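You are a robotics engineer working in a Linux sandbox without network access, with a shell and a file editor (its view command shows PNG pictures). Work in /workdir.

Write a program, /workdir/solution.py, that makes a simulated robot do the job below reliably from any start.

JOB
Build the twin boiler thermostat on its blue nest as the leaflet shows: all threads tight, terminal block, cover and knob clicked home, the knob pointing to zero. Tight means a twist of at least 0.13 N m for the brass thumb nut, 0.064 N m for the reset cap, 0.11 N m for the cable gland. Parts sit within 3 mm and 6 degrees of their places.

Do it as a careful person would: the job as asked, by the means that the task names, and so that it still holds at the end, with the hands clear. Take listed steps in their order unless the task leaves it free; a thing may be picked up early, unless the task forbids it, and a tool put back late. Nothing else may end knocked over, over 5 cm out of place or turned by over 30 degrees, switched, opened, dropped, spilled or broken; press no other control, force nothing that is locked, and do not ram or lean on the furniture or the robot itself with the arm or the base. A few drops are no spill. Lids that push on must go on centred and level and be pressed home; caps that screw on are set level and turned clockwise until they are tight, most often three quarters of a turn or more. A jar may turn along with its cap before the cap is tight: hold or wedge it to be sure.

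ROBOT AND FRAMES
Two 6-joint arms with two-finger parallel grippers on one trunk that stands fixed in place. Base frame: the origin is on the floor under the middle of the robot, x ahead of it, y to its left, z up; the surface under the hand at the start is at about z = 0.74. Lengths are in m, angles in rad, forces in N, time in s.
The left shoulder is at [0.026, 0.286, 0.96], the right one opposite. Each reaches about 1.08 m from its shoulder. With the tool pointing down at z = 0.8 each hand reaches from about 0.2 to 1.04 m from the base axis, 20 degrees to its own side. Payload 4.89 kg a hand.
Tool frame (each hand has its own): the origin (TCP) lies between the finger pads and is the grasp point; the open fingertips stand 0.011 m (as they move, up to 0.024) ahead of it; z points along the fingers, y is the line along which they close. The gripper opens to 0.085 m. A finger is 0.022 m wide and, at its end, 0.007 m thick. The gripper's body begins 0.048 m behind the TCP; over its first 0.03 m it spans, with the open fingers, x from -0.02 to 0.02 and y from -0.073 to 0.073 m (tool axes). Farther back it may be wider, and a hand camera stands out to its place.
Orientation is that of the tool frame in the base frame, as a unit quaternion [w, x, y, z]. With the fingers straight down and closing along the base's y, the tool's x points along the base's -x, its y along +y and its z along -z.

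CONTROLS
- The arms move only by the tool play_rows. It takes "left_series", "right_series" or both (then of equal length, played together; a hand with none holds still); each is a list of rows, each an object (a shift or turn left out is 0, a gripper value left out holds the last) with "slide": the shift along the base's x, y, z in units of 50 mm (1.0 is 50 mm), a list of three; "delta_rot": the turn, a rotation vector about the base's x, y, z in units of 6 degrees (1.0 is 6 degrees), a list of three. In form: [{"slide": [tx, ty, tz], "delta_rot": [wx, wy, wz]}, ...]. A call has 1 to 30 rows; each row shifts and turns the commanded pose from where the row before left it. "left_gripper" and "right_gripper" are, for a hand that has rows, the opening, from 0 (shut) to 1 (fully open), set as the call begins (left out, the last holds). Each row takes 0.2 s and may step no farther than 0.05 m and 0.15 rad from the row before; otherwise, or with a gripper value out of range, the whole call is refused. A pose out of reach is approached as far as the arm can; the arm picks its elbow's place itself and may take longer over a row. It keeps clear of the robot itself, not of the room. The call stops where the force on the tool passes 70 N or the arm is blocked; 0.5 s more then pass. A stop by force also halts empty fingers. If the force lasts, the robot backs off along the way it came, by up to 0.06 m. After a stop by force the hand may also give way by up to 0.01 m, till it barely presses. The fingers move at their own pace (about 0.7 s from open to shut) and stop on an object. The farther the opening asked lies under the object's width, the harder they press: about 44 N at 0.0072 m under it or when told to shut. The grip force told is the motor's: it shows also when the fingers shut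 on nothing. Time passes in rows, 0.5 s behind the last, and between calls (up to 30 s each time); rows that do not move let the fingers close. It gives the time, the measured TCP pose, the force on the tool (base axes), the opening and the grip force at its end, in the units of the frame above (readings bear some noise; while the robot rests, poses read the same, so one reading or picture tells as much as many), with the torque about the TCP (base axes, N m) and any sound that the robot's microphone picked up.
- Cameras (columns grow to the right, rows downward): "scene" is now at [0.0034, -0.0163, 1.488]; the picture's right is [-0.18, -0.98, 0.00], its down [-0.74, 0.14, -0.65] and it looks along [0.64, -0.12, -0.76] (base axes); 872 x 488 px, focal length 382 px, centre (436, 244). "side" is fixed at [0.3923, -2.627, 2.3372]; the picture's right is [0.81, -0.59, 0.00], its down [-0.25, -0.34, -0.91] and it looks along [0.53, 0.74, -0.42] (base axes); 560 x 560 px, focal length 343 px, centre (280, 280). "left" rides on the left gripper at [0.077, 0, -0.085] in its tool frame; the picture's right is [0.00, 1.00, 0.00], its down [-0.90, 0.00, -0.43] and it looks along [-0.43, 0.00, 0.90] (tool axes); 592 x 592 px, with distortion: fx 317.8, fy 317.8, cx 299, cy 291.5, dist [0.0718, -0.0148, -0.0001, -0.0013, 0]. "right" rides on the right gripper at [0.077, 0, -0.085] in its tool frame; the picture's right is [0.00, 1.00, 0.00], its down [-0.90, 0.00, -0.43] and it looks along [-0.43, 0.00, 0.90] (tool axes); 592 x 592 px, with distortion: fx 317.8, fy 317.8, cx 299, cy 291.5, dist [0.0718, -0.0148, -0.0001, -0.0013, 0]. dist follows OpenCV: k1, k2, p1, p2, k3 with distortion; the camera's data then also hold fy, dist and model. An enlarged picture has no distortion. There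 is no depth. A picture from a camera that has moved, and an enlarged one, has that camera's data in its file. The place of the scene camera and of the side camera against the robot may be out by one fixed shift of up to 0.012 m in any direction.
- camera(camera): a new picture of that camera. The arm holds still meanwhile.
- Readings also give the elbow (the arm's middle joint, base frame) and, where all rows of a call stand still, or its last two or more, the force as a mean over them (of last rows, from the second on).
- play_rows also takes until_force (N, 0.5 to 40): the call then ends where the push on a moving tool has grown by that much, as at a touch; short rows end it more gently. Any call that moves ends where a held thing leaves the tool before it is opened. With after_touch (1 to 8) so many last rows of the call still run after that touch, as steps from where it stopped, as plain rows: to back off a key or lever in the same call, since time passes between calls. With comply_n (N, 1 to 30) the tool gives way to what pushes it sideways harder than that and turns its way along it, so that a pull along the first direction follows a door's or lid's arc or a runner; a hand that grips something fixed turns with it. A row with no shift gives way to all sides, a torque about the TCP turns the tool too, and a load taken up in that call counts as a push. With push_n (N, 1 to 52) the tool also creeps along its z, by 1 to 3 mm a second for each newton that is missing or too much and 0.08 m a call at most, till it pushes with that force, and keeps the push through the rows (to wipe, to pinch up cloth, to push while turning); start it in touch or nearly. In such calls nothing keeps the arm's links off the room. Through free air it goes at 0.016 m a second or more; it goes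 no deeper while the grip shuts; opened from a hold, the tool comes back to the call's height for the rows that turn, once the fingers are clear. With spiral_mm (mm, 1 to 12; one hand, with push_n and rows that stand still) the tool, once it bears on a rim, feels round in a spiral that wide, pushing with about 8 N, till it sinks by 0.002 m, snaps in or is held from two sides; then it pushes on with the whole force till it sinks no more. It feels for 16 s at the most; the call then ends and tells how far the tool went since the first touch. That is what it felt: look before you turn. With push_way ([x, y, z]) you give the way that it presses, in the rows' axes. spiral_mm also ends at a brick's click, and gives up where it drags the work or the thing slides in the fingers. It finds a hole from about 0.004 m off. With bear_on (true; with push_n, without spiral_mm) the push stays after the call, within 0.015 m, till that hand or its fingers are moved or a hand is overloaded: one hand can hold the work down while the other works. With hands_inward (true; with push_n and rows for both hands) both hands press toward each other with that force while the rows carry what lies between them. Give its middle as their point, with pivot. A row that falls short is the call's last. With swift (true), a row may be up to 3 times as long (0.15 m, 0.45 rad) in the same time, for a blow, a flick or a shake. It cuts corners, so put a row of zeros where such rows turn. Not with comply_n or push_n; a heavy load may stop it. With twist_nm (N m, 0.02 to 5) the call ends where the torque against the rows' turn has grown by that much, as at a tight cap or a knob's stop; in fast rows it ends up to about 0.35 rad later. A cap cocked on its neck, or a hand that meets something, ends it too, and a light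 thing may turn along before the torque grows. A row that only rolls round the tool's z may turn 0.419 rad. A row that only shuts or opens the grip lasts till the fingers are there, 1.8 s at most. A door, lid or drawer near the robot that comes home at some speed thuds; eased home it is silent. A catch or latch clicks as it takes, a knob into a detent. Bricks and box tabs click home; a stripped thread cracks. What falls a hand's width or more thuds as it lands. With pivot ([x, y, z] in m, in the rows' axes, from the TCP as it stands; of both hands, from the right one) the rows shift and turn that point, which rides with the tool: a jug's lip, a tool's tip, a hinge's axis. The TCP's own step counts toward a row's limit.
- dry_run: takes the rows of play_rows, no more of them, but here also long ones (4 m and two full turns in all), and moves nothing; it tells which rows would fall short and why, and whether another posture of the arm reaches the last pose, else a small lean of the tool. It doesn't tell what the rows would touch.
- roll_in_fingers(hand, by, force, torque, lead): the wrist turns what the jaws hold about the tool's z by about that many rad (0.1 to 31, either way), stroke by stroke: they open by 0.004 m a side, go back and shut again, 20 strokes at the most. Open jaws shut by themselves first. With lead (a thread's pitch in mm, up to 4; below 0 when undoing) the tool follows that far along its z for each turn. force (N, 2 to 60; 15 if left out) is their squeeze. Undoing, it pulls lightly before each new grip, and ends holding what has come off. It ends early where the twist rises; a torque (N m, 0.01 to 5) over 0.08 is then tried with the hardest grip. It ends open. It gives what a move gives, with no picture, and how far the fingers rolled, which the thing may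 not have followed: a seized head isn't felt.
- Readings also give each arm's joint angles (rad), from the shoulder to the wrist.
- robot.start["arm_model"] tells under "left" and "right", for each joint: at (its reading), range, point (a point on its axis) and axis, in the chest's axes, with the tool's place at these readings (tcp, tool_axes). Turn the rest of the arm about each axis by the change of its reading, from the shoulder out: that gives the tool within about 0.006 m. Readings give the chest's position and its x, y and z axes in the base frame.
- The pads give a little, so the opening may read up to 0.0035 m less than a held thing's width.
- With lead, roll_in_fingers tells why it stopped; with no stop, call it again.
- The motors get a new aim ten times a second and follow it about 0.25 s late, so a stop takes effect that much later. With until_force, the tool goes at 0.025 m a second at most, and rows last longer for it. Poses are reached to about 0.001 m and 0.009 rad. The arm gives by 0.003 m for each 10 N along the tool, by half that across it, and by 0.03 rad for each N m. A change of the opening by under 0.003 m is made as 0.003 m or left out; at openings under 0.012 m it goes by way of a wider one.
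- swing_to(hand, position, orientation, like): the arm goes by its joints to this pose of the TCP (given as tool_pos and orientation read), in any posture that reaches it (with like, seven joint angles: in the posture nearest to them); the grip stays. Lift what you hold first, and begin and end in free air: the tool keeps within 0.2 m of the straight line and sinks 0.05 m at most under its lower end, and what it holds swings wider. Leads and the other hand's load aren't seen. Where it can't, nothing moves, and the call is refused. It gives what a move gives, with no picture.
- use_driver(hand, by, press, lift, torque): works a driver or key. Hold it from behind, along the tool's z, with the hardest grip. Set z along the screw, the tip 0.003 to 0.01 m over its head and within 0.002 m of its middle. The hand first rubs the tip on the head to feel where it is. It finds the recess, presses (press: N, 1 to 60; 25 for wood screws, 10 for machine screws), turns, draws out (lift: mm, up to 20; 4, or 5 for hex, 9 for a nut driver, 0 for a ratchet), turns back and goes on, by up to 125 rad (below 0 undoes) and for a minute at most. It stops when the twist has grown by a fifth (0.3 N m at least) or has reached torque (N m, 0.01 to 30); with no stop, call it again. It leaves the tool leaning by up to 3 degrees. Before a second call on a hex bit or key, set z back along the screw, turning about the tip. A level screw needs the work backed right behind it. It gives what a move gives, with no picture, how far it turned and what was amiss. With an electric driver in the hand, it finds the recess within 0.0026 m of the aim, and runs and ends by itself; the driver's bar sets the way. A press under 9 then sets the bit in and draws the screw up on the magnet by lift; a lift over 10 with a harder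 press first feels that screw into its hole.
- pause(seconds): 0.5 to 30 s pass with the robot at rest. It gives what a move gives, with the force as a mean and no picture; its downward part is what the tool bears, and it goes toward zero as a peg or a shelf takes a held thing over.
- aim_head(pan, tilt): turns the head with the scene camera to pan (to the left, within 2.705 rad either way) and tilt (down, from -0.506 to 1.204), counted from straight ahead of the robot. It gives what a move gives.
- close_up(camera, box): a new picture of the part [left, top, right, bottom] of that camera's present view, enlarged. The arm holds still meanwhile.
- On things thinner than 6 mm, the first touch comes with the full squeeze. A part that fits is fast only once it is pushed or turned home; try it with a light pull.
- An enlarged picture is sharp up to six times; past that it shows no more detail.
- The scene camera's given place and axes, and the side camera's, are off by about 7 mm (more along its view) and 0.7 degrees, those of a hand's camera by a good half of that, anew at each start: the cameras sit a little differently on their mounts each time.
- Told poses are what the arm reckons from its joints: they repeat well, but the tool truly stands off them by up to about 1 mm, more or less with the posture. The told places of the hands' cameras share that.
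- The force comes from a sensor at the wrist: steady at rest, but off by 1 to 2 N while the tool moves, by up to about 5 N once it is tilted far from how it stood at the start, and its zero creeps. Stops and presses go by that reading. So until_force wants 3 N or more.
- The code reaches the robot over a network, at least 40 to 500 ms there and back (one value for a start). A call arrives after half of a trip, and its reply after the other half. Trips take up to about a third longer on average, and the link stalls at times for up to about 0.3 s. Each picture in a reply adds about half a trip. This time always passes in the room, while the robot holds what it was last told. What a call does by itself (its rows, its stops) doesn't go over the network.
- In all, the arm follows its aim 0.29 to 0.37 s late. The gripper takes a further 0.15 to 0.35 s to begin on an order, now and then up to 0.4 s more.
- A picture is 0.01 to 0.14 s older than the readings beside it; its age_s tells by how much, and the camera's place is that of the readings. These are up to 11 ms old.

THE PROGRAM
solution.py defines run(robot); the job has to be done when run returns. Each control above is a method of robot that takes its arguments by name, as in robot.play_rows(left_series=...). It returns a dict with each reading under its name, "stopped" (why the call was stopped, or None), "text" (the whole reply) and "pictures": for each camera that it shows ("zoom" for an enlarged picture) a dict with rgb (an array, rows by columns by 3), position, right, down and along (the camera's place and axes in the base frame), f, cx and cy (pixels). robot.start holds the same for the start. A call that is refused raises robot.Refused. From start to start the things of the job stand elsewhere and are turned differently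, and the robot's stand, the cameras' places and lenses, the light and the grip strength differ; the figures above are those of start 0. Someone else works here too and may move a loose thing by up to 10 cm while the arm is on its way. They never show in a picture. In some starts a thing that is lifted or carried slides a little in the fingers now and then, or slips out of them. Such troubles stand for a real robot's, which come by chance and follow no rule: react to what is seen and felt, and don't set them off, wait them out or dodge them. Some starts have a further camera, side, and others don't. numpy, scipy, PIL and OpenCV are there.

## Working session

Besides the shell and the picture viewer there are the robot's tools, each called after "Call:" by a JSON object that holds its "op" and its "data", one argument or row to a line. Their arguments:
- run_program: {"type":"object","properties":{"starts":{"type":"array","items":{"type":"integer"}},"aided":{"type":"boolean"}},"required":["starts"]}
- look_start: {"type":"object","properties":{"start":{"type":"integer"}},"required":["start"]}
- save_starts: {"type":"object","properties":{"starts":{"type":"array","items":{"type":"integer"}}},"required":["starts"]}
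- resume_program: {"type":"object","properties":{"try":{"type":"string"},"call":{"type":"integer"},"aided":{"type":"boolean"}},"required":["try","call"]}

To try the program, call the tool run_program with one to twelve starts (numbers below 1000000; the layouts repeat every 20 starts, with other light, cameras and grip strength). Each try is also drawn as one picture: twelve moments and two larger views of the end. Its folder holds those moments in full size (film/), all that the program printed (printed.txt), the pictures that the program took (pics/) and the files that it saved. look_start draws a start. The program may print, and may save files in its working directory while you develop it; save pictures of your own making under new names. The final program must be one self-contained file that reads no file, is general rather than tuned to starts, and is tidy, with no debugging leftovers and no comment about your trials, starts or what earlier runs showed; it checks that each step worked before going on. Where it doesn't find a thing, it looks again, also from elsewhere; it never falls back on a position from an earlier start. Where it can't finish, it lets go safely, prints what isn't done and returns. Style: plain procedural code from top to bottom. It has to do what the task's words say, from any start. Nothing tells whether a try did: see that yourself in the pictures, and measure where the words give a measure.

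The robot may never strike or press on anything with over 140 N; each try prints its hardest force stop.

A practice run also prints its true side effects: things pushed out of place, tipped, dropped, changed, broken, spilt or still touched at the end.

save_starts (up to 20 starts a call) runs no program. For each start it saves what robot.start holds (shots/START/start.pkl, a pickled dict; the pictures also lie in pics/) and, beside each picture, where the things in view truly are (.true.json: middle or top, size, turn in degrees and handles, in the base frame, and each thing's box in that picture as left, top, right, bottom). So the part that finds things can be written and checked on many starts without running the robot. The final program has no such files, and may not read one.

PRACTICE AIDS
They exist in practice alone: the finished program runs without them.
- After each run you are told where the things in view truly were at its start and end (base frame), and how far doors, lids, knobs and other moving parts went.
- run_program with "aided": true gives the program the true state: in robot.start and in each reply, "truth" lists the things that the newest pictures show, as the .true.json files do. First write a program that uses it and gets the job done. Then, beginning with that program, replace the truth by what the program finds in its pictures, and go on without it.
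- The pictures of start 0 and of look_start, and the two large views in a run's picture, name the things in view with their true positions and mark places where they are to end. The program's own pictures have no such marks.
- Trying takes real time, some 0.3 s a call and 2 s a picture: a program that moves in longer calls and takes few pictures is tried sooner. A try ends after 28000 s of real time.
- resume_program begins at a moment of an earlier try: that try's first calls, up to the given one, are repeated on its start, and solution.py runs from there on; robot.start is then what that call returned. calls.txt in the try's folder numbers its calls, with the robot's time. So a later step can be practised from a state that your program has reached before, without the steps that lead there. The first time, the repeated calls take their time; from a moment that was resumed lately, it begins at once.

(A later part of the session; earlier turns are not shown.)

```bash
cd /workdir; cat src/10_geometry.py src/20_models.py
```

```text
import cv2
import numpy as np
from functools import lru_cache
from scipy.spatial import cKDTree
from scipy.spatial.transform import Rotation
from types import SimpleNamespace

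# ---------------------------------------------------------------- rigid motions

MM = 0.001
UP = np.array([0.0, 0.0, 1.0])


def unit(v):
    v = np.asarray(v, float)
    return v / np.maximum(np.linalg.norm(v, axis=-1, keepdims=True), 1e-12)


def turn(rotvec):
    return cv2.Rodrigues(np.asarray(rotvec, float))[0]


def rotvec(rot):
    return Rotation.from_matrix(rot).as_rotvec()


def frame(rot=None, pos=(0, 0, 0)):
    pose = np.eye(4)
    if rot is not None:
        pose[:3, :3] = rot
    pose[:3, 3] = pos
    return pose


def at(x=0.0, y=0.0, z=0.0, yaw=0.0):
    """A pose from millimetres and a turn about z."""
    return frame(turn([0, 0, yaw]), (x * MM, y * MM, z * MM))


def inverse(pose):
    return frame(pose[:3, :3].T, -pose[:3, :3].T @ pose[:3, 3])


def apply(pose, points):
    return np.asarray(points) @ pose[:3, :3].T + pose[:3, 3]


def shifted(pose, shift):
    return frame(pose[:3, :3], pose[:3, 3] + shift)


def twist(x):
    return frame(turn(x[3:6]), x[:3])


def angle(a, b):
    return float(np.arccos(np.clip(unit(a) @ unit(b), -1, 1)))


def aligning(a, b):
    """The least rotation that takes direction a to direction b."""
    axis = np.cross(a, b)
    if np.linalg.norm(axis) < 1e-9:
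        axis = np.cross(a, [0.6, 0.8, 0.0]) if abs(unit(a)[2]) > 0.5 else np.cross(a, UP)
    return turn(unit(axis) * angle(a, b))


# ---------------------------------------------------------------- shapes
# A shape is a union of stacks; a stack is a pile of convex polygons (given in mm).


def stack(rings, colour, solid=True):
    return SimpleNamespace(rings=np.array(rings, float) * MM, colour=colour, solid=solid)


def box(x0, x1, y0, y1, z0, z1, colour, bevel=0.0):
    def ring(z, inset):
        a, b, c, d = x0 + inset, x1 - inset, y0 + inset, y1 - inset
        if not bevel:
            return [(a, c, z), (b, c, z), (b, d, z), (a, d, z)]
        e = bevel - 0.6 * inset
        return [(a, c + e, z), (a + e, c, z), (b - e, c, z), (b, c + e, z),
                (b, d - e, z), (b - e, d, z), (a + e, d, z), (a, d - e, z)]
    levels = [(z0, bevel), (z0 + bevel, 0), (z1 - bevel, 0), (z1, bevel)] if bevel else [(z0, 0), (z1, 0)]
    return stack([ring(*level) for level in levels], colour)


def lathe(x, y, profile, colour, sides=None, solid=True):
    """A turned body from (radius, height) pairs; with sides, a prism with its corners at that radius."""
    n = sides or (12 if max(r for r, _ in profile) < 4.9 else 24)
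    grow = 1.0 if sides else 1.0 + (np.pi / n) ** 2 / 4
    steps = np.arange(n) * 2 * np.pi / n
    return stack([[(x + grow * r * np.cos(a), y + grow * r * np.sin(a), z) for a in steps] for r, z in profile],
                 colour, solid)


def rod(x, y, radius, z0, z1, colour, sides=None):
    return lathe(x, y, [(radius, z0), (radius, z1)], colour, sides)


def bore(x, y, radius, z0, z1):
    return lathe(x, y, [(radius, z0), (radius, z1)], None, solid=False)


def stack_normals(rings):
    following = np.roll(rings, -1, axis=1)
    return unit(np.cross(following[1:] - rings[:-1], rings[1:] - following[:-1]))


def stack_edges(part):
    """Ends of each edge and the normals of the two faces that meet in it."""
    rings, sides = part.rings, stack_normals(part.rings) * (1 if part.solid else -1)
    cap = np.tile(UP, (1, rings.shape[1], 1))
    faces = np.concatenate([-cap, sides, cap])
    edges = np.stack([rings, np.roll(rings, -1, axis=1), faces[:-1], faces[1:]], axis=2).reshape(-1, 4, 3)
    if not part.solid:
        return edges
    ribs = np.stack([rings[:-1], rings[1:], np.roll(sides, 1, axis=1), sides], axis=2).reshape(-1, 4, 3)
    return np.concatenate([edges, ribs])


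def stack_slabs(part):
    """The stack's convex layers as (bounding planes, corners)."""
    slabs = []
    for low, high, normals in zip(part.rings, part.rings[1:], stack_normals(part.rings)):
        if high[0, 2] - low[0, 2] > 0.05 * MM:
            planes = np.tile([0.0, 0.0, 1.0, -high[0, 2]], (26, 1))
            planes[1] = [0.0, 0.0, -1.0, low[0, 2]]
            planes[2:2 + len(low)] = np.column_stack([normals, -np.sum(normals * low, axis=1)])
            slabs.append((planes, np.concatenate([low, high])))
    return slabs


def stack_skin(part, step, rng):
    """Points strewn evenly over the stack's surface, with their normals."""
    rings = np.concatenate([np.broadcast_to(part.rings[:1].mean(axis=1), part.rings[:1].shape), part.rings,
                            np.broadcast_to(part.rings[-1:].mean(axis=1), part.rings[:1].shape)])
    following = np.roll(rings, -1, axis=1)
    corners = np.concatenate([np.stack([rings[:-1], following[:-1], following[1:]], axis=2),
                              np.stack([rings[:-1], following[1:], rings[1:]], axis=2)]).reshape(-1, 3, 3)
    normals = np.cross(corners[:, 1] - corners[:, 0], corners[:, 2] - corners[:, 0])
    area = np.cumsum(np.linalg.norm(normals, axis=1) / 2)
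    count = int(area[-1] / step ** 2) + 1
    chosen = np.searchsorted(area, (np.arange(count) + 0.5) * area[-1] / count)
    return np.einsum('nk,nkj->nj', rng.dirichlet([1, 1, 1], count), corners[chosen]), unit(normals[chosen])


def shape(step, *parts):
    """Edge samples, surface samples and convex layers of a model, sampled every step millimetres."""
    step *= MM
    edges = np.concatenate([stack_edges(part) for part in parts])
    length = np.linalg.norm(edges[:, 1] - edges[:, 0], axis=1)
    count = np.ceil(length / step + 1e-6).astype(int)
    index = np.repeat(np.arange(len(edges)), count)
    share = np.concatenate([(np.arange(n) + 0.5) / n for n in count])[:, None]
    slabs = [slab for part in parts if part.solid for slab in stack_slabs(part)]
    corners = np.concatenate([c for _, c in slabs])
    model = SimpleNamespace(
        step=step, index=index, share=share, low=corners.min(axis=0), high=corners.max(axis=0),
        points=edges[index, 0] * (1 - share) + edges[index, 1] * share,
        tangents=unit(edges[index, 1] - edges[index, 0]), faces=edges[index, 2:], weights=(length / count / step)[index],
        sharp=np.sum(edges[index, 2] * edges[index, 3], axis=1) < 0.6,
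        planes=np.array([p for p, _ in slabs]), corners=[c for _, c in slabs],
        centres=np.array([c.mean(axis=0) for _, c in slabs]),
        radii=np.array([np.linalg.norm(c - c.mean(axis=0), axis=1).max() for _, c in slabs]))
    model.middle = (model.low + model.high) / 2
    model.radius = np.linalg.norm(corners - model.middle, axis=1).max()
    rng = np.random.default_rng(0)
    skins = [(*stack_skin(part, step, rng), part.colour) for part in parts if part.solid]
    skin, normals = np.concatenate([s[0] for s in skins]), np.concatenate([s[1] for s in skins])
    colours = np.concatenate([[s[2]] * len(s[0]) for s in skins])
    keep = clearance(model, skin + 0.2 * MM * normals, MM) > 0
    for part in parts:
        if not part.solid:
            low, high = part.rings[0].mean(axis=0), part.rings[-1].mean(axis=0)
            wide = np.linalg.norm(part.rings[0, 0] - low)
            keep &= (np.linalg.norm(skin[:, :2] - low[:2], axis=1) > wide) | (skin[:, 2] < low[2] - 0.1 * MM) \
                | (skin[:, 2] > high[2] + 0.1 * MM)
    model.skin, model.normals, model.colours = skin[keep], normals[keep], colours[keep]
    model.cloud = np.concatenate([model.skin, model.points[model.sharp]])
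    return model


def squared_distances(a, b):
    return np.sum(a * a, axis=1)[:, None] - 2 * a @ b.T + np.sum(b * b, axis=1)


def clearance(model, points, limit):
    """Distance of each point from the model, negative inside, at most limit."""
    result = np.full(len(points), limit, float)
    near = np.flatnonzero(np.all((points > model.low - limit) & (points < model.high + limit), axis=1))
    i, s = np.nonzero(squared_distances(points[near], model.centres) < (model.radii + limit) ** 2)
    planes = model.planes[s]
    depth = np.einsum('nkj,nj->nk', planes[..., :3], points[near[i]]) + planes[..., 3]
    np.minimum.at(result, near[i], depth.max(axis=1))
    return result


def hidden(model, points, eye, shrink=0.3 * MM):
    """Which points the model hides from the eye; all in the model's frame."""
    way = points - eye
    far = np.linalg.norm(way, axis=1)
    way /= far[:, None]
    centres = model.centres - eye
    along = way @ centres.T
    i, s = np.nonzero((np.sum(centres ** 2, axis=1) - along ** 2 < model.radii ** 2)
                      & (along - model.radii < far[:, None]))
    outside = (model.planes[..., :3] @ eye + model.planes[..., 3] + shrink)[s]
    slope = np.einsum('nkj,nj->nk', model.planes[s, :, :3], way[i]) + 1e-12
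    crossing = -outside / slope
    enter = np.where(slope < 0, crossing, 0).max(axis=1)
    leave = np.where(slope > 0, crossing, far[i, None]).min(axis=1)
    result = np.zeros(len(points), bool)
    result[i[enter < np.minimum(leave, far[i])]] = True
    return result


# ---------------------------------------------------------------- fixtures and parts, in millimetres


def peg(x, y, radius, z0, z1, colour):
    return lathe(x, y, [(radius, z0), (radius, z1 - radius), (radius / 2, z1)], colour)


def bolts(z, *places):
    return [part for x, y in places for part in (rod(x, y, 5.4, z, z + 0.8, 'steel'), rod(x, y, 3.9, z + 0.8, z + 3.6, 'steel'))]


def rest_block(inner, outer):
    return shape(2, box(-inner, inner, -7, 7, 0, 2, 'cream'), *bolts(2, (8 - inner, 0), (inner - 8, 0)),
                 *[box(a, b, -18, 18, 0, 10, 'cream', 0.8) for a, b in ((-outer, -inner), (inner, outer))])


NEST = shape(2.5, box(-109, 109, -39.6, 39.6, 0, 7, 'blue', 0.8), box(-86, -62.3, -26, 26, 6, 71, 'blue', 0.8),
             box(38, 82, -26, 26, 6, 71, 'blue', 0.8), peg(-76, 17, 2.45, 71, 80, 'steel'), peg(50, -18, 2.45, 71, 80, 'steel'),
             *bolts(7, (-100, -28), (-100, 28), (100, -28), (100, 28)))
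RACK = shape(2.5, box(-70, 70, -20, 20, 60, 71.7, 'cream'), bore(-35, 0, 4.85, 60, 71.7), bore(35, 0, 4.85, 60, 71.7),
             box(-70, -62, -20, 20, 0, 60, 'cream'), box(62, 70, -20, 20, 0, 60, 'cream'),
             box(-86, -70, -8, 8, 0, 2, 'steel'), box(70, 86, -8, 8, 0, 2, 'steel'), *bolts(2, (-79, 0), (79, 0)))
PIN_CUPS = shape(2, box(-18, 18, -50, 50, 0, 2, 'cream'), *[rod(0, y, 9, 2, 24.7, 'cream') for y in (-25, 25)],
                 *[bore(0, y, 3, 10, 24.7) for y in (-25, 25)], *bolts(2, (0, -42), (0, 42)))
GLAND_RING = shape(1.5, box(-13, 13, -26, 26, 0, 2, 'cream'), rod(0, 0, 11, 2, 10, 'cream'), bore(0, 0, 6.35, 2, 10),
                   *bolts(2, (0, -18), (0, 18)))
SPRING_PEGS = shape(2, box(-50, 50, -14, 14, 0, 2, 'cream'), *[peg(x, 0, 2, 2, 8.2, 'steel') for x in (-25, 25)],
                    *bolts(2, (-42, 0), (42, 0)))
FIXTURES = {'nest': (NEST, at()), 'rack': (RACK, at(-236, 78.5)), 'pin cups': (PIN_CUPS, at(-385.5, -51)),
            'gland ring': (GLAND_RING, at(325, -124.5)), 'spring pegs': (SPRING_PEGS, at(215, -29.5)),
            'bridge rest': (rest_block(36, 44), at(9.75, -124.5)), 'chassis rest': (rest_block(55.5, 63.5), at(-240, -125))}

SWITCHES, POSTS = (-36, 12), (-72, 48)
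CHASSIS = shape(
    2, box(-88, 88, -29, 29, 0, 4, 'steel'), bore(-76, 17, 2.7, 0, 4), bore(50, -18, 2.7, 0, 4),
    *[part for x in SWITCHES for part in (rod(x, 0, 9.4, 4, 7, 'steel'), bore(x, 0, 6.2, 6.8, 7))],
    *[rod(x + dx, y, 3.1, 4, 19.5, 'steel') for x in SWITCHES for dx in (-16, 16) for y in (-18, 18)],
    *[peg(x + dx, 18, 1.9, 19.5, 33.8, 'steel') for x in SWITCHES for dx in (-16, 16)],
    *[part for x in POSTS for part in (rod(x, 0, 3.85, 4, 54.2, 'steel'), peg(x, 0, 2.5, 54.2, 66, 'brass'))],
    *[box(x - 0.8, x + 0.8, -15, 15, 4, 5, 'steel') for x in (62, 81)])
SENSOR = shape(1.5, lathe(0, 0, [(1.3, 0), (2.6, 4), (2.6, 39.3), (1, 42), (1, 58.7)], 'copper'),
               lathe(0, 0, [(2.45, 58.7), (3.8, 60.8), (3.8, 66.5)], 'brass'),
               rod(0, 0, 18, 66.5, 73.7, 'steel'), rod(0, 0, 3.7, 73.7, 76, 'steel'))
DECK = shape(1.5, box(-22, 22, -24, 24, 0, 10, 'cream'), bore(0, 0, 2.9, 0, 10),
             *[part for s in (-1, 1) for part in (bore(16 * s, 18, 2.3, 0, 10), rod(16 * s, 0, 3.5, 10, 18.2, 'cream'),
                                                  box(11 * s - 3, 11 * s + 3, -22, -11, 10, 10.8, 'brass'),
                                                  rod(11 * s, -16.5, 2.5, 10.8, 11.4, 'dark'))],
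             peg(-16, 0, 1.93, 18.2, 26, 'steel'), peg(16, 0, 1.93, 18.2, 31, 'green'))
PIN = shape(0.8, lathe(0, 0, [(1.2, 0), (2.45, 1.9), (2.45, 13.1)], 'red'), rod(0, 0, 5.8, 13.1, 20.8, 'red'))
BLADE = shape(1, box(-22, 22, -8.5, 8.5, 0, 1.3, 'copper'), box(-22, 22, -8.5, -7.1, 1.3, 8.2, 'copper'),
              box(-22, 22, 7.1, 8.5, 1.3, 8.2, 'copper'), rod(0, 0, 2.7, 1.3, 2.6, 'steel'),
              bore(-16, 0, 2.8, 0, 1.3), bore(16, 0, 2.8, 0, 1.3))
SPRING = shape(0.8, rod(0, 0, 4.8, 0, 13.3, 'green'), bore(0, 0, 3.65, 0, 13.3))
TERMINAL = shape(1.2, box(-8, 8, -20, 20, 0, 15.6, 'blue', 1), *[rod(0, y, 3.3, 15.6, 16.2, 'dark') for y in (-15, -5, 5, 15)])
BRIDGE = shape(1.5, box(-70, 70, -15.6, 15.6, 0, 2.2, 'steel'), bore(-60, 0, 2.95, 0, 2.2), bore(60, 0, 2.95, 0, 2.2),
               box(-40, 40, -15.6, -13.6, 2.2, 8.3, 'steel'), box(-40, 40, 13.6, 15.6, 2.2, 8.3, 'steel'),
               rod(-24, 0, 5.85, 2.2, 7.8, 'brass', 6), peg(-24, 0, 2.9, 7.8, 37, 'brass'),
               rod(24, 0, 5.85, 2.2, 7.8, 'steel', 6), peg(24, 0, 2.85, 7.8, 30, 'red'))
NUT = shape(1, lathe(0, 0, [(8.8, 0), (9.85, 1.5), (9.85, 10.2)], 'brass'), bore(0, 0, 2.8, 0, 10.2))
COVER = shape(2.5, box(-88, 88, -29, 29, 69, 71.2, 'grey'), box(-88, 88, -29, -27, 0, 69, 'grey'), box(-88, 88, 27, 29, 0, 69, 'grey'),
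              box(-88, -86, -27, 27, 0, 69, 'grey'), box(86, 88, -27, 27, 0, 69, 'grey'),
              rod(-36, 0, 15, 71.2, 73.6, 'grey'), bore(-36, 0, 4.3, 69, 73.6), rod(12, 0, 6.4, 71.2, 77, 'grey'),
              bore(12, 0, 4, 69, 77), bore(65, 0, 5.9, 69, 71.2))
GLAND = shape(1, lathe(0, 0, [(4.4, 0), (5.4, 1.5), (5.4, 6)], 'white'), rod(0, 0, 12.6, 6, 11, 'white', 6),
              rod(0, 0, 8.9, 11, 14, 'white'), lathe(0, 0, [(11.4, 14), (11.4, 24.3), (8.5, 29.1)], 'white'),
              bore(0, 0, 4.4, 24.3, 29.1))
CAP = shape(1, rod(0, 0, 10.4, 0, 15.4, 'red'))
BEZEL = shape(1.2, rod(0, 0, 22, 0, 7.2, 'steel'), bore(0, 0, 15.5, 0, 7.2))
KNOB = shape(1.2, rod(0, 0, 14.15, 0, 20.9, 'dark'), box(1.9, 15, -1.3, 1.3, 20.7, 21.4, 'white'),
             box(13.5, 15, -1.3, 1.3, 1, 20.7, 'white'))
```

```bash
cd /workdir; cat src/30_edges.py src/40_arm.py
```

```text
# ---------------------------------------------------------------- fitting models to the edges in pictures


def make_view(picture, camera):
    told = frame(np.column_stack([picture['right'], picture['down'], picture['along']]), picture['position'])
    return SimpleNamespace(rgb=picture['rgb'], f=picture['f'], centre=np.array([picture['cx'], picture['cy']]) - 0.5,
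                           told=told, camera=camera, blockers=[], cache={})


def eye_pose(view):
    return view.told @ MOUNT_ERROR[view.camera]


def pixels(view, local):
    """Pixel places of points given in the camera's frame."""
    return view.centre + view.f * local[..., :2] / np.maximum(local[..., 2:], 1e-3)


def inside(view, uv, margin=2.0):
    return np.all((uv > margin) & (uv < np.array(view.rgb.shape[1::-1]) - 1 - margin), axis=-1)


def lookup(image, uv):
    return cv2.remap(image, np.ascontiguousarray(uv, np.float32), None, cv2.INTER_LINEAR,
                     borderMode=cv2.BORDER_REPLICATE)


def gradients(view, blur):
    """Per pixel, the colour change as a structure tensor (xx - yy, 2 xy, xx + yy), in grey levels per edge."""
    if blur not in view.cache:
        soft = cv2.GaussianBlur(view.rgb.astype(np.float32), (0, 0), blur)
        gain = np.hypot(blur, 1.0) * 2.5 / 8 / np.sqrt((soft.mean(axis=2, keepdims=True) + 30) / 110)
        gx, gy = (cv2.Sobel(soft, cv2.CV_32F, i, 1 - i) * gain for i in (1, 0))
        xx, yy, xy = (gx * gx).mean(axis=2), (gy * gy).mean(axis=2), (gx * gy).mean(axis=2)
        view.cache[blur] = np.dstack([xx - yy, 2 * xy, xx + yy]).astype(np.float32)
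    return view.cache[blur]


def screened(view, model, pose, points, others):
    """Which of the model's points are hidden by itself, by the gripper or by the other things."""
    eye, world, result = eye_pose(view)[:3, 3], apply(pose, points), np.zeros(len(points), bool)
    middle = apply(pose, model.middle) - eye
    for other, place in [(model, pose), *view.blockers, *others]:
        centre = place[:3, :3] @ other.middle + place[:3, 3] - eye
        apart = centre - middle * min(max(centre @ middle / (middle @ middle), 0), 1)
        if apart @ apart < (other.radius + model.radius) ** 2 and not result.all():
            back = inverse(place)
            result[~result] = hidden(other, apply(back, world[~result]), apply(back, eye))
    return result


def unblocked(view, model, pose, points, others):
    """Which of the model's points lie in the picture and are hidden by nothing."""
    seen = inside(view, pixels(view, apply(inverse(eye_pose(view)) @ pose, points)))
    seen[seen] = ~screened(view, model, pose, points[seen], others)
    return seen


def facing_edges(model, eye):
    """The edge samples that are an outline or a sharp crease as seen from the eye (in the model's frame)."""
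    front = np.einsum('nkj,nj->nk', model.faces, eye - model.points) > 0
    return np.flatnonzero((front[:, 0] != front[:, 1]) | (model.sharp & front[:, 0]))


def edge_normals(view, local, points, tangents):
    uv = pixels(view, apply(local, points))
    along = (pixels(view, apply(local, points + 0.1 * MM * tangents)) - uv) / (0.1 * MM)
    return uv, unit(along[:, ::-1] * [1, -1]), np.linalg.norm(along, axis=1)


def match_edges(view, model, pose, reach, others=()):
    """For each visible edge sample, the picture's edges that lie within reach across it."""
    local = inverse(eye_pose(view)) @ pose
    chosen = facing_edges(model, inverse(local)[:3, 3])
    chosen = chosen[unblocked(view, model, pose, model.points[chosen], others)]
    if len(chosen) < 8:
        return None
    points = model.points[chosen]
    uv, normals, stretch = edge_normals(view, local, points, model.tangents[chosen])
    scale = view.f / apply(local, model.middle)[2]
    step = max(reach * scale / 12, 0.4)
    offsets = np.arange(-13, 14) * step
    tensor = lookup(gradients(view, 0.8 if step < 0.9 else 1.5 if step < 2 else 3.0),
                    uv[:, None] + offsets[None, :, None] * normals[:, None])
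    across = tensor[..., 0] * (normals[:, :1] ** 2 - normals[:, 1:] ** 2) + tensor[..., 1] * 2 * normals[:, :1] * normals[:, 1:]
    profile = np.sqrt(np.maximum(1.8 * across - 0.8 * tensor[..., 2], 0))
    before, middle, after = profile[:, :-2], profile[:, 1:-1], profile[:, 2:]
    peaks = np.where((middle >= before) & (middle > after), middle, 0)
    places = offsets[1:-1] + step * np.clip(0.5 * (after - before) / np.maximum(2 * middle - before - after, 1e-6), -0.5, 0.5)
    best = np.argsort(-peaks, axis=1)[:, :4]
    peaks = np.take_along_axis(peaks, best, axis=1)
    return SimpleNamespace(
        view=view, chosen=chosen, points=points, normals=normals, scale=scale,
        targets=np.sum(uv * normals, axis=1)[:, None] + np.take_along_axis(places, best, axis=1),
        strength=peaks ** 2 / (peaks ** 2 + 12.0 ** 2) * (0.5 + 0.5 * peaks / (peaks[:, :1] + 1e-6)),
        weights=model.weights[chosen] * np.minimum(stretch / scale, 1))


def across_edges(match, local):
    return np.sum(pixels(match.view, apply(local, match.points)) * match.normals, axis=1)


def assign(match, now, width):
    """Soft assignment of samples to picture edges: the pull on each (m) and how far it is to be trusted."""
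    off = (match.targets - now[:, None]) / match.scale
    liking = match.strength * np.exp(-0.5 * (off / max(width, 0.8 / match.scale)) ** 2)
    total = liking.sum(axis=1)
    return (liking * off).sum(axis=1) / (total + 1e-9), match.weights * total / (total + 0.25), liking.max(axis=1)


def solve(matches, locate, x, spread, width):
    """Gauss-Newton on x, where locate(x, match) is the model's pose in that match's camera and x is about zero +- spread."""
    now = [across_edges(m, locate(x, m)) for m in matches]
    slopes = [np.column_stack([across_edges(m, locate(x + 1e-5 * e, m)) - base for e in np.eye(len(x))]) / (1e-5 * m.scale)
              for m, base in zip(matches, now)]
    change = np.zeros(len(x))
    for share in (1.0, 0.8, 0.65, 0.5, 0.5):
        lhs, rhs = np.diag(1 / spread ** 2), -(x + change) / spread ** 2
        for match, base, slope in zip(matches, now, slopes):
            pull, trust, _ = assign(match, base + slope @ change * match.scale, width * share)
            trust = trust * min(0.25, 40 / match.weights.sum()) / max(0.25 * MM, width * share, 1 / match.scale) ** 2
            lhs += slope.T @ (slope * trust[:, None])
            rhs += slope.T @ (pull * trust)
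        change += np.linalg.solve(lhs, rhs)
    return x + change


def edge_score(matches, locate, width=0.4 * MM):
    """The share of the visible edges that the pictures bear out."""
    found = sum(m.weights @ assign(m, across_edges(m, locate(m)), width)[2] for m in matches)
    return found / max(sum(m.weights.sum() for m in matches), 1e-9)


def fit_pose(model, pose, views, reach, spread, others=(), axes=None):
    """Refine a pose on the pictures' edges; spread holds the doubt in the given pose along and about the axes."""
    pivot = frame(axes, apply(pose, model.middle))
    tail = inverse(pivot) @ pose
    spread, x = np.asarray(spread, float), np.zeros(6)
    heads = {id(view): inverse(eye_pose(view)) @ pivot for view in views}

    def locate(values, match):
        return heads[id(match.view)] @ twist(values) @ tail

    while True:
        matches = [m for m in (match_edges(v, model, pivot @ twist(x) @ tail, reach, others) for v in views) if m]
        if not matches:
            return pose, 0.0
        x = solve(matches, locate, x, spread, reach / 2.2)
        if reach < 0.8 * MM:
            return pivot @ twist(x) @ tail, edge_score(matches, lambda m: locate(x, m))
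        reach /= 2


# ---------------------------------------------------------------- the arms

SIDE = {'left': 1, 'right': -1}
UPPER_ARM, FOREARM, WRIST_OFFSET, WRIST_DROP, TOOL_LENGTH = 0.425, 0.392, 0.134, 0.1, 0.242
ARM_RADIUS, FULL_GAP = 0.06, 85.0
DOWN = np.diag([-1.0, 1.0, -1.0])
CAMERA_MOUNT = frame(turn([0, -np.radians(25.5), 0]) @ turn([0, 0, np.pi / 2]), (0.077, 0, -0.085))
MOUNT_ERROR = {'scene': np.eye(4), 'left': np.eye(4), 'right': np.eye(4)}

cell = SimpleNamespace(robot=None, reading={}, table=0.74, nest=None, fixtures={}, parts=[], walls=[], held=None,
                       working=None, drift={hand: np.zeros(3) for hand in SIDE})


def arm_base(hand):
    return np.array([0.06, 0.42 * SIDE[hand], 0.96])


def dot(a, b):
    return np.sum(a * b, axis=-1)


def posture(hand, tools):
    """For a stack of tool poses: joint angles, whether the arm gets there, and balls that cover its forearm and wrist."""
    side, x, z = SIDE[hand], tools[:, :3, 0], tools[:, :3, 2]
    wrist = tools[:, :3, 3] - TOOL_LENGTH * z - arm_base(hand)
    reach = np.hypot(wrist[:, 0], wrist[:, 1])
    pan = np.arctan2(wrist[:, 1], wrist[:, 0]) + side * np.arcsin(np.minimum(WRIST_OFFSET / reach, 1))
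    out = np.column_stack([np.cos(pan), np.sin(pan), 0 * pan])
    across = np.cross(UP, out)
    drop = unit(np.cross(z, across))
    knuckle = wrist - WRIST_DROP * drop
    bend = (dot(knuckle, out) ** 2 + knuckle[:, 2] ** 2 - UPPER_ARM ** 2 - FOREARM ** 2) / (2 * UPPER_ARM * FOREARM)
    elbow = np.arccos(np.clip(bend, -1, 1))
    lift = np.arctan2(dot(knuckle, out), knuckle[:, 2]) - np.arctan2(FOREARM * np.sin(elbow), UPPER_ARM + FOREARM * np.cos(elbow))
    pitch, lean = np.arctan2(-drop[:, 2], dot(drop, out)), np.arcsin(np.clip(dot(z, across), -1, 1))
    roll = np.arctan2(dot(np.cross(-drop, x), z), -dot(drop, x))
    able = (bend < 0.95) & (elbow < 2.65) & (reach > 0.25) & (np.abs(roll) < 2.9) & (np.abs(lean) < 1.15) & (np.abs(pitch) < 1.35)
    forearm = out * np.sin(lift + elbow)[:, None] + UP * np.cos(lift + elbow)[:, None]
    balls = [wrist + k * z for k in (-0.01, 0.04, 0.08)] + [knuckle + k * side * across for k in (0, 0.06, 0.135)] \
        + [knuckle + 0.127 * side * across - k * forearm for k in (0.08, 0.16, 0.24)] + [(wrist + knuckle) / 2]
    return np.column_stack([pan, lift, elbow, pitch, lean, roll]), able, np.stack(balls, axis=1) + arm_base(hand)


def tool_axes(joints):
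    """The tool's orientations for a stack of joint angles."""
    angles = np.column_stack([joints[:, 0], joints[:, 3], joints[:, 4], -joints[:, 5]])
    return (Rotation.from_euler('ZYX', angles[:, :3]) * Rotation.from_euler('z', angles[:, 3:])).as_matrix() @ DOWN


def fingertip(gap):
    """How far the fingertips stand ahead of the tool's origin at this opening (mm)."""
    return np.sqrt(57.15 ** 2 - (gap / 2 - 6) ** 2) - 32.95


def gripper_boxes(gap, closed=None):
    """Boxes (x0, x1, y0, y1, z0, z1 in mm) over one half of the gripper, as it closes from gap to closed."""
    closed = gap if closed is None else closed
    inner, outer, tip = closed / 2, gap / 2, max(fingertip(gap), fingertip(closed))
    return np.array([[-11, 11, inner, outer + 7.5, tip - 40, tip],
                     [-8, 8, inner + 7, outer + 14, tip - 40, tip - 5.5],
                     [-15, 15, max(inner - 2, 0), outer + 23, tip - 54, tip - 36],
                     [-19.5, 19.5, max(inner - 12, 0), min(outer + 38, 74), -60, tip - 44],
                     [-15, 15, 20, min(outer + 54, 75), -60, tip - 56],
                     [-20, 20, 0, 75, -102, -48],
                     [-38, 38, 0, 38, -150, -98],
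                     [-58, -35, 0, 22, -120, -82],
                     [30, 66, 0, 12, -140, -100],
                     [64, 99, 0, 17, -122, -84]])


@lru_cache(maxsize=None)
def gripper_shape(gap, count=None):
    return shape(16, *[box(x0, x1, *sorted((s * y0, s * y1)), z0, z1, 'dark')
                       for x0, x1, y0, y1, z0, z1 in gripper_boxes(gap)[:count] for s in (-1, 1)])


def order(name, **arguments):
    """One call to the robot; its readings are kept."""
    reply = getattr(cell.robot, name)(**arguments)
    cell.reading.update({key: value for key, value in reply.items() if key.startswith(tuple(SIDE))})
    return reply


def tool(hand):
    """The tool's pose, brought in line with the place last told for its camera."""
    w, x, y, z = cell.reading[hand + '_orientation']
    return frame(Rotation.from_quat([x, y, z, w]).as_matrix(), cell.reading[hand + '_tool_pos'] + cell.drift[hand])


def finger_gap(hand):
    return cell.reading[hand + '_finger_gap'] / MM


def play(hand, poses, gap=None, **options):
    """Take the tool through these poses, one to a row."""
    poses = [tool(hand)] + list(poses)
    rows = [{'slide': ((b[:3, 3] - a[:3, 3]) / 0.05).tolist(),
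             'delta_rot': (np.degrees(rotvec(b[:3, :3] @ a[:3, :3].T)) / 6).tolist()} for a, b in zip(poses, poses[1:])]
    if gap is not None:
        options[hand + '_gripper'] = float(np.clip(gap / FULL_GAP, 0, 1))
    for first in range(0, len(rows), 30):
        reply = order('play_rows', **{hand + '_series': rows[first:first + 30]}, **options)
        if reply['stopped']:
            break
    return reply


def line(start, goal, step=0.045):
    shift, swing = goal[:3, 3] - start[:3, 3], rotvec(goal[:3, :3] @ start[:3, :3].T)
    count = int(max(np.linalg.norm(shift) / step, np.linalg.norm(swing) / 0.14)) + 1
    return [frame(turn(swing * k) @ start[:3, :3], start[:3, 3] + shift * k) for k in np.arange(1, count + 1) / count]


def move(hand, goal, step=0.045, gap=None, **options):
    return play(hand, line(tool(hand), goal, step), gap, **options)


def set_gap(hand, gap):
    return play(hand, [tool(hand)], gap)


# ---------------------------------------------------------------- travelling over the bench

GRID, GRID_CORNER, GRID_SIZE = 0.005, np.array([-0.2, -1.4]), np.array([400, 560])
LOWEST_FLIGHT = 0.075


def obstacles(*ignored):
    """Everything known to stand on the bench, as (model, pose) pairs."""
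    loose = [(part.kind.model, part.pose) for part in cell.parts
             if part.pose is not None and part is not cell.held and not any(part is other for other in ignored)]
    return list(cell.fixtures.values()) + cell.walls + loose


def grid_index(points):
    index = np.clip(((points[..., :2] - GRID_CORNER) / GRID).astype(int), 0, GRID_SIZE - 1)
    return index[..., 0], index[..., 1]


def skylines(things, margin):
    """Height maps of these things, widened for the hand and for the arm."""
    heights = np.full(GRID_SIZE, cell.table, np.float32)
    for model, pose in things:
        points = apply(pose, model.cloud)
        np.maximum.at(heights, grid_index(points), points[:, 2])
    sizes = [2 * round(width / GRID) + 1 for width in (margin, margin + ARM_RADIUS)]
    return [cv2.dilate(heights, cv2.getStructuringElement(cv2.MORPH_ELLIPSE, (n, n))) for n in sizes]


def hand_points(hand, gap):
    """Points over the gripper and what it holds, in the tool's frame."""
    points = gripper_shape(round(gap)).cloud
    if cell.held is not None and cell.held.hand == hand:
        cloud = cell.held.kind.model.cloud
        points = np.concatenate([points, apply(cell.held.in_hand, cloud[::len(cloud) // 300 + 1])])
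    return points


def lift_needed(hand, poses, points, maps, margin, floor):
    """How far each pose has to rise to clear the height maps by the margin and stay above the floor."""
    balls = posture(hand, poses)[2]
    world = points @ poses[:, :3, :3].transpose(0, 2, 1) + poses[:, None, :3, 3]
    for_hand = np.maximum(maps[0][grid_index(world)] + margin, floor) - world[..., 2]
    for_arm = maps[1][grid_index(balls)] + margin + ARM_RADIUS - balls[..., 2]
    return np.maximum(np.maximum(for_hand.max(axis=1), for_arm.max(axis=1)), 0)


def sweep(hand, start, goal):
    """Poses close together along a straight line, with the wrist's joints turning evenly."""
    first, last = posture(hand, np.array([start, goal]))[0]
    count = int(max(np.linalg.norm(goal[:3, 3] - start[:3, 3]) / 0.012, np.abs(last - first)[[0, 3, 4, 5]].sum() / 0.04)) + 2
    share = np.linspace(0, 1, count)[:, None]
    poses = np.tile(np.eye(4), (count, 1, 1))
    poses[:, :3, :3] = tool_axes(first + share * (last - first))
    poses[:, :3, 3] = start[:3, 3] + share * (goal[:3, 3] - start[:3, 3])
    return poses


def arch(heights):
    """The lowest profile over these heights that has no dip."""
    return np.minimum(np.maximum.accumulate(heights), np.maximum.accumulate(heights[::-1])[::-1])


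def in_rows(poses, step):
    """Thin dense poses out to rows that gather speed and slow down again."""
    turns = np.einsum('nij,nij->n', poses[1:, :3, :3], poses[:-1, :3, :3])
    effort = np.maximum(np.linalg.norm(np.diff(poses[:, :3, 3], axis=0), axis=1) / step,
                        np.arccos(np.clip((turns - 1) / 2, -1, 1)) / 0.14)
    done = np.concatenate([[0], np.cumsum(effort + 1e-9)])
    steps = np.ones(int(done[-1]) + 2)
    steps[[0, -1]] = 0.5
    rows = []
    for place in np.interp(np.cumsum(steps) / steps.sum() * done[-1], done, np.arange(len(poses))):
        index = min(int(place), len(poses) - 2)
        a, b, share = poses[index], poses[index + 1], place - index
        rows.append(frame(turn(share * rotvec(b[:3, :3] @ a[:3, :3].T)) @ a[:3, :3], a[:3, 3] + share * (b[:3, 3] - a[:3, 3])))
    return rows


def route(hand, start, goal, gap):
    """Rows up from start, over everything on the bench, and down to goal; None if there is no way."""
    maps, points = skylines(obstacles(), 0.02), hand_points(hand, gap)
    middle = (start[:3, 3] + goal[:3, 3]) / 2
    nearer = middle - 0.15 * unit((middle - arm_base(hand)) * [1, 1, 0])
    detours = ([], [frame(start[:3, :3], goal[:3, 3])], [frame(goal[:3, :3], start[:3, 3])],
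               [frame(start[:3, :3], nearer), frame(goal[:3, :3], nearer)])
    ways = []
    for detour in detours:
        stops = [start, *detour, goal]
        poses = np.concatenate([sweep(hand, a, b) for a, b in zip(stops, stops[1:])])
        poses[:, 2, 3] = arch(poses[:, 2, 3] + lift_needed(hand, poses, points, maps, 0.02, cell.table + LOWEST_FLIGHT))
        joints, able, _ = posture(hand, poses)
        if (able | (joints[:, 2] > 0.15) & (joints[:, 2] < 2.8) & (np.abs(joints[:, 5]) < 3)).all():
            rows = in_rows(np.concatenate([[start], poses, [goal]]), 0.046)
            ways.append((len(rows) + 60 * poses[:, 2, 3].max(), rows))
            if poses[:, 2, 3].max() < max(start[2, 3], goal[2, 3], cell.table + 0.15) + 0.03:
                break
    return min(ways, key=lambda way: way[0])[1] if ways else None


def park_pose(hand):
    return frame(DOWN, (0.42, 0.62 * SIDE[hand], 1.1))


def travel(hand, goal, gap=None):
    """Bring a hand to goal through free air, with the other hand out of its way. Tells whether it got there."""
    if cell.working not in (None, hand):
        idle, cell.working = cell.working, None
        travel(idle, park_pose(idle))
    cell.working = hand
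    rows = route(hand, tool(hand), goal, max(finger_gap(hand), gap or 0))
    return rows is not None and not play(hand, rows, gap)['stopped']


# ---------------------------------------------------------------- taking pictures


def hand_picture(hand, column, row, half):
    """An enlarged picture of the hand camera's view around this pixel."""
    half = np.clip(half, 49.5, 296)
    column, row = np.clip([column, row], half, 592 - half)
    reply = order('close_up', camera=hand, box=[float(v) for v in (column - half, row - half, column + half, row + half)])
    view = make_view(reply['pictures']['zoom'], hand)
    view.tool = view.told @ inverse(CAMERA_MOUNT)
    cell.drift[hand] = cell.drift[hand] + view.tool[:3, 3] - tool(hand)[:3, 3]
    view.blockers = [(gripper_shape(round(finger_gap(hand)), 6), view.tool)]
    return view


def picture_of(hand, points, margin):
    """An enlarged picture that holds these points and a margin around them."""
    local = apply(inverse(tool(hand) @ CAMERA_MOUNT @ MOUNT_ERROR[hand]), points)
    depth = np.maximum(local[:, 2:], 0.02)
    slopes = np.clip(local[:, :2] / depth, -1, 1)
    uv = (299, 291.5) + 317.8 * slopes * (1 + 0.065 * np.sum(slopes ** 2, axis=1, keepdims=True))
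    low, high = (uv - 317.8 * margin / depth).min(axis=0), (uv + 317.8 * margin / depth).max(axis=0)
    return hand_picture(hand, *(low + high) / 2, (high - low).max() / 2)


def viewpoint(hand, target, distance, heading, slant):
    """The tool pose whose camera sees target from that distance, looking along heading, slant away from straight down."""
    sight = turn([0, 0, heading]) @ [np.sin(slant), 0, -np.cos(slant)]
    right = turn([0, 0, heading]) @ [0, -1, 0]
    axes = np.column_stack([right, np.cross(sight, right), sight]) @ turn([-0.26, 0, 0])
    return frame(axes, target - distance * sight) @ inverse(CAMERA_MOUNT)


def good_viewpoint(hand, target, distance, heading, slant):
    """The first of some viewpoints near the one asked for that the arm gets to without touching anything."""
    changes = [(1, 0, 0, 0), (1, 0, -0.17, 0), (1.15, 0, -0.17, 0), (1, 0.45, -0.1, 0), (1, -0.45, -0.1, 0), (0.88, 0, -0.17, 0),
               (1, 0, -0.17, 0.08), (1, 0.45, -0.1, 0.08), (1, -0.45, -0.1, 0.08), (1.3, 0, -0.3, 0)]
    home = unit((arm_base(hand) - target) * [1, 1, 0])
    poses = np.array([viewpoint(hand, target + nearer * home, distance * scale, heading + swing, slant + tip)
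                      for scale, swing, tip, nearer in changes])
    clear = lift_needed(hand, poses, hand_points(hand, FULL_GAP), skylines(obstacles(), 0.02), 0.02, cell.table + LOWEST_FLIGHT) == 0
    good = np.flatnonzero(posture(hand, poses)[1] & clear)
    return poses[good[0]] if len(good) else None
```

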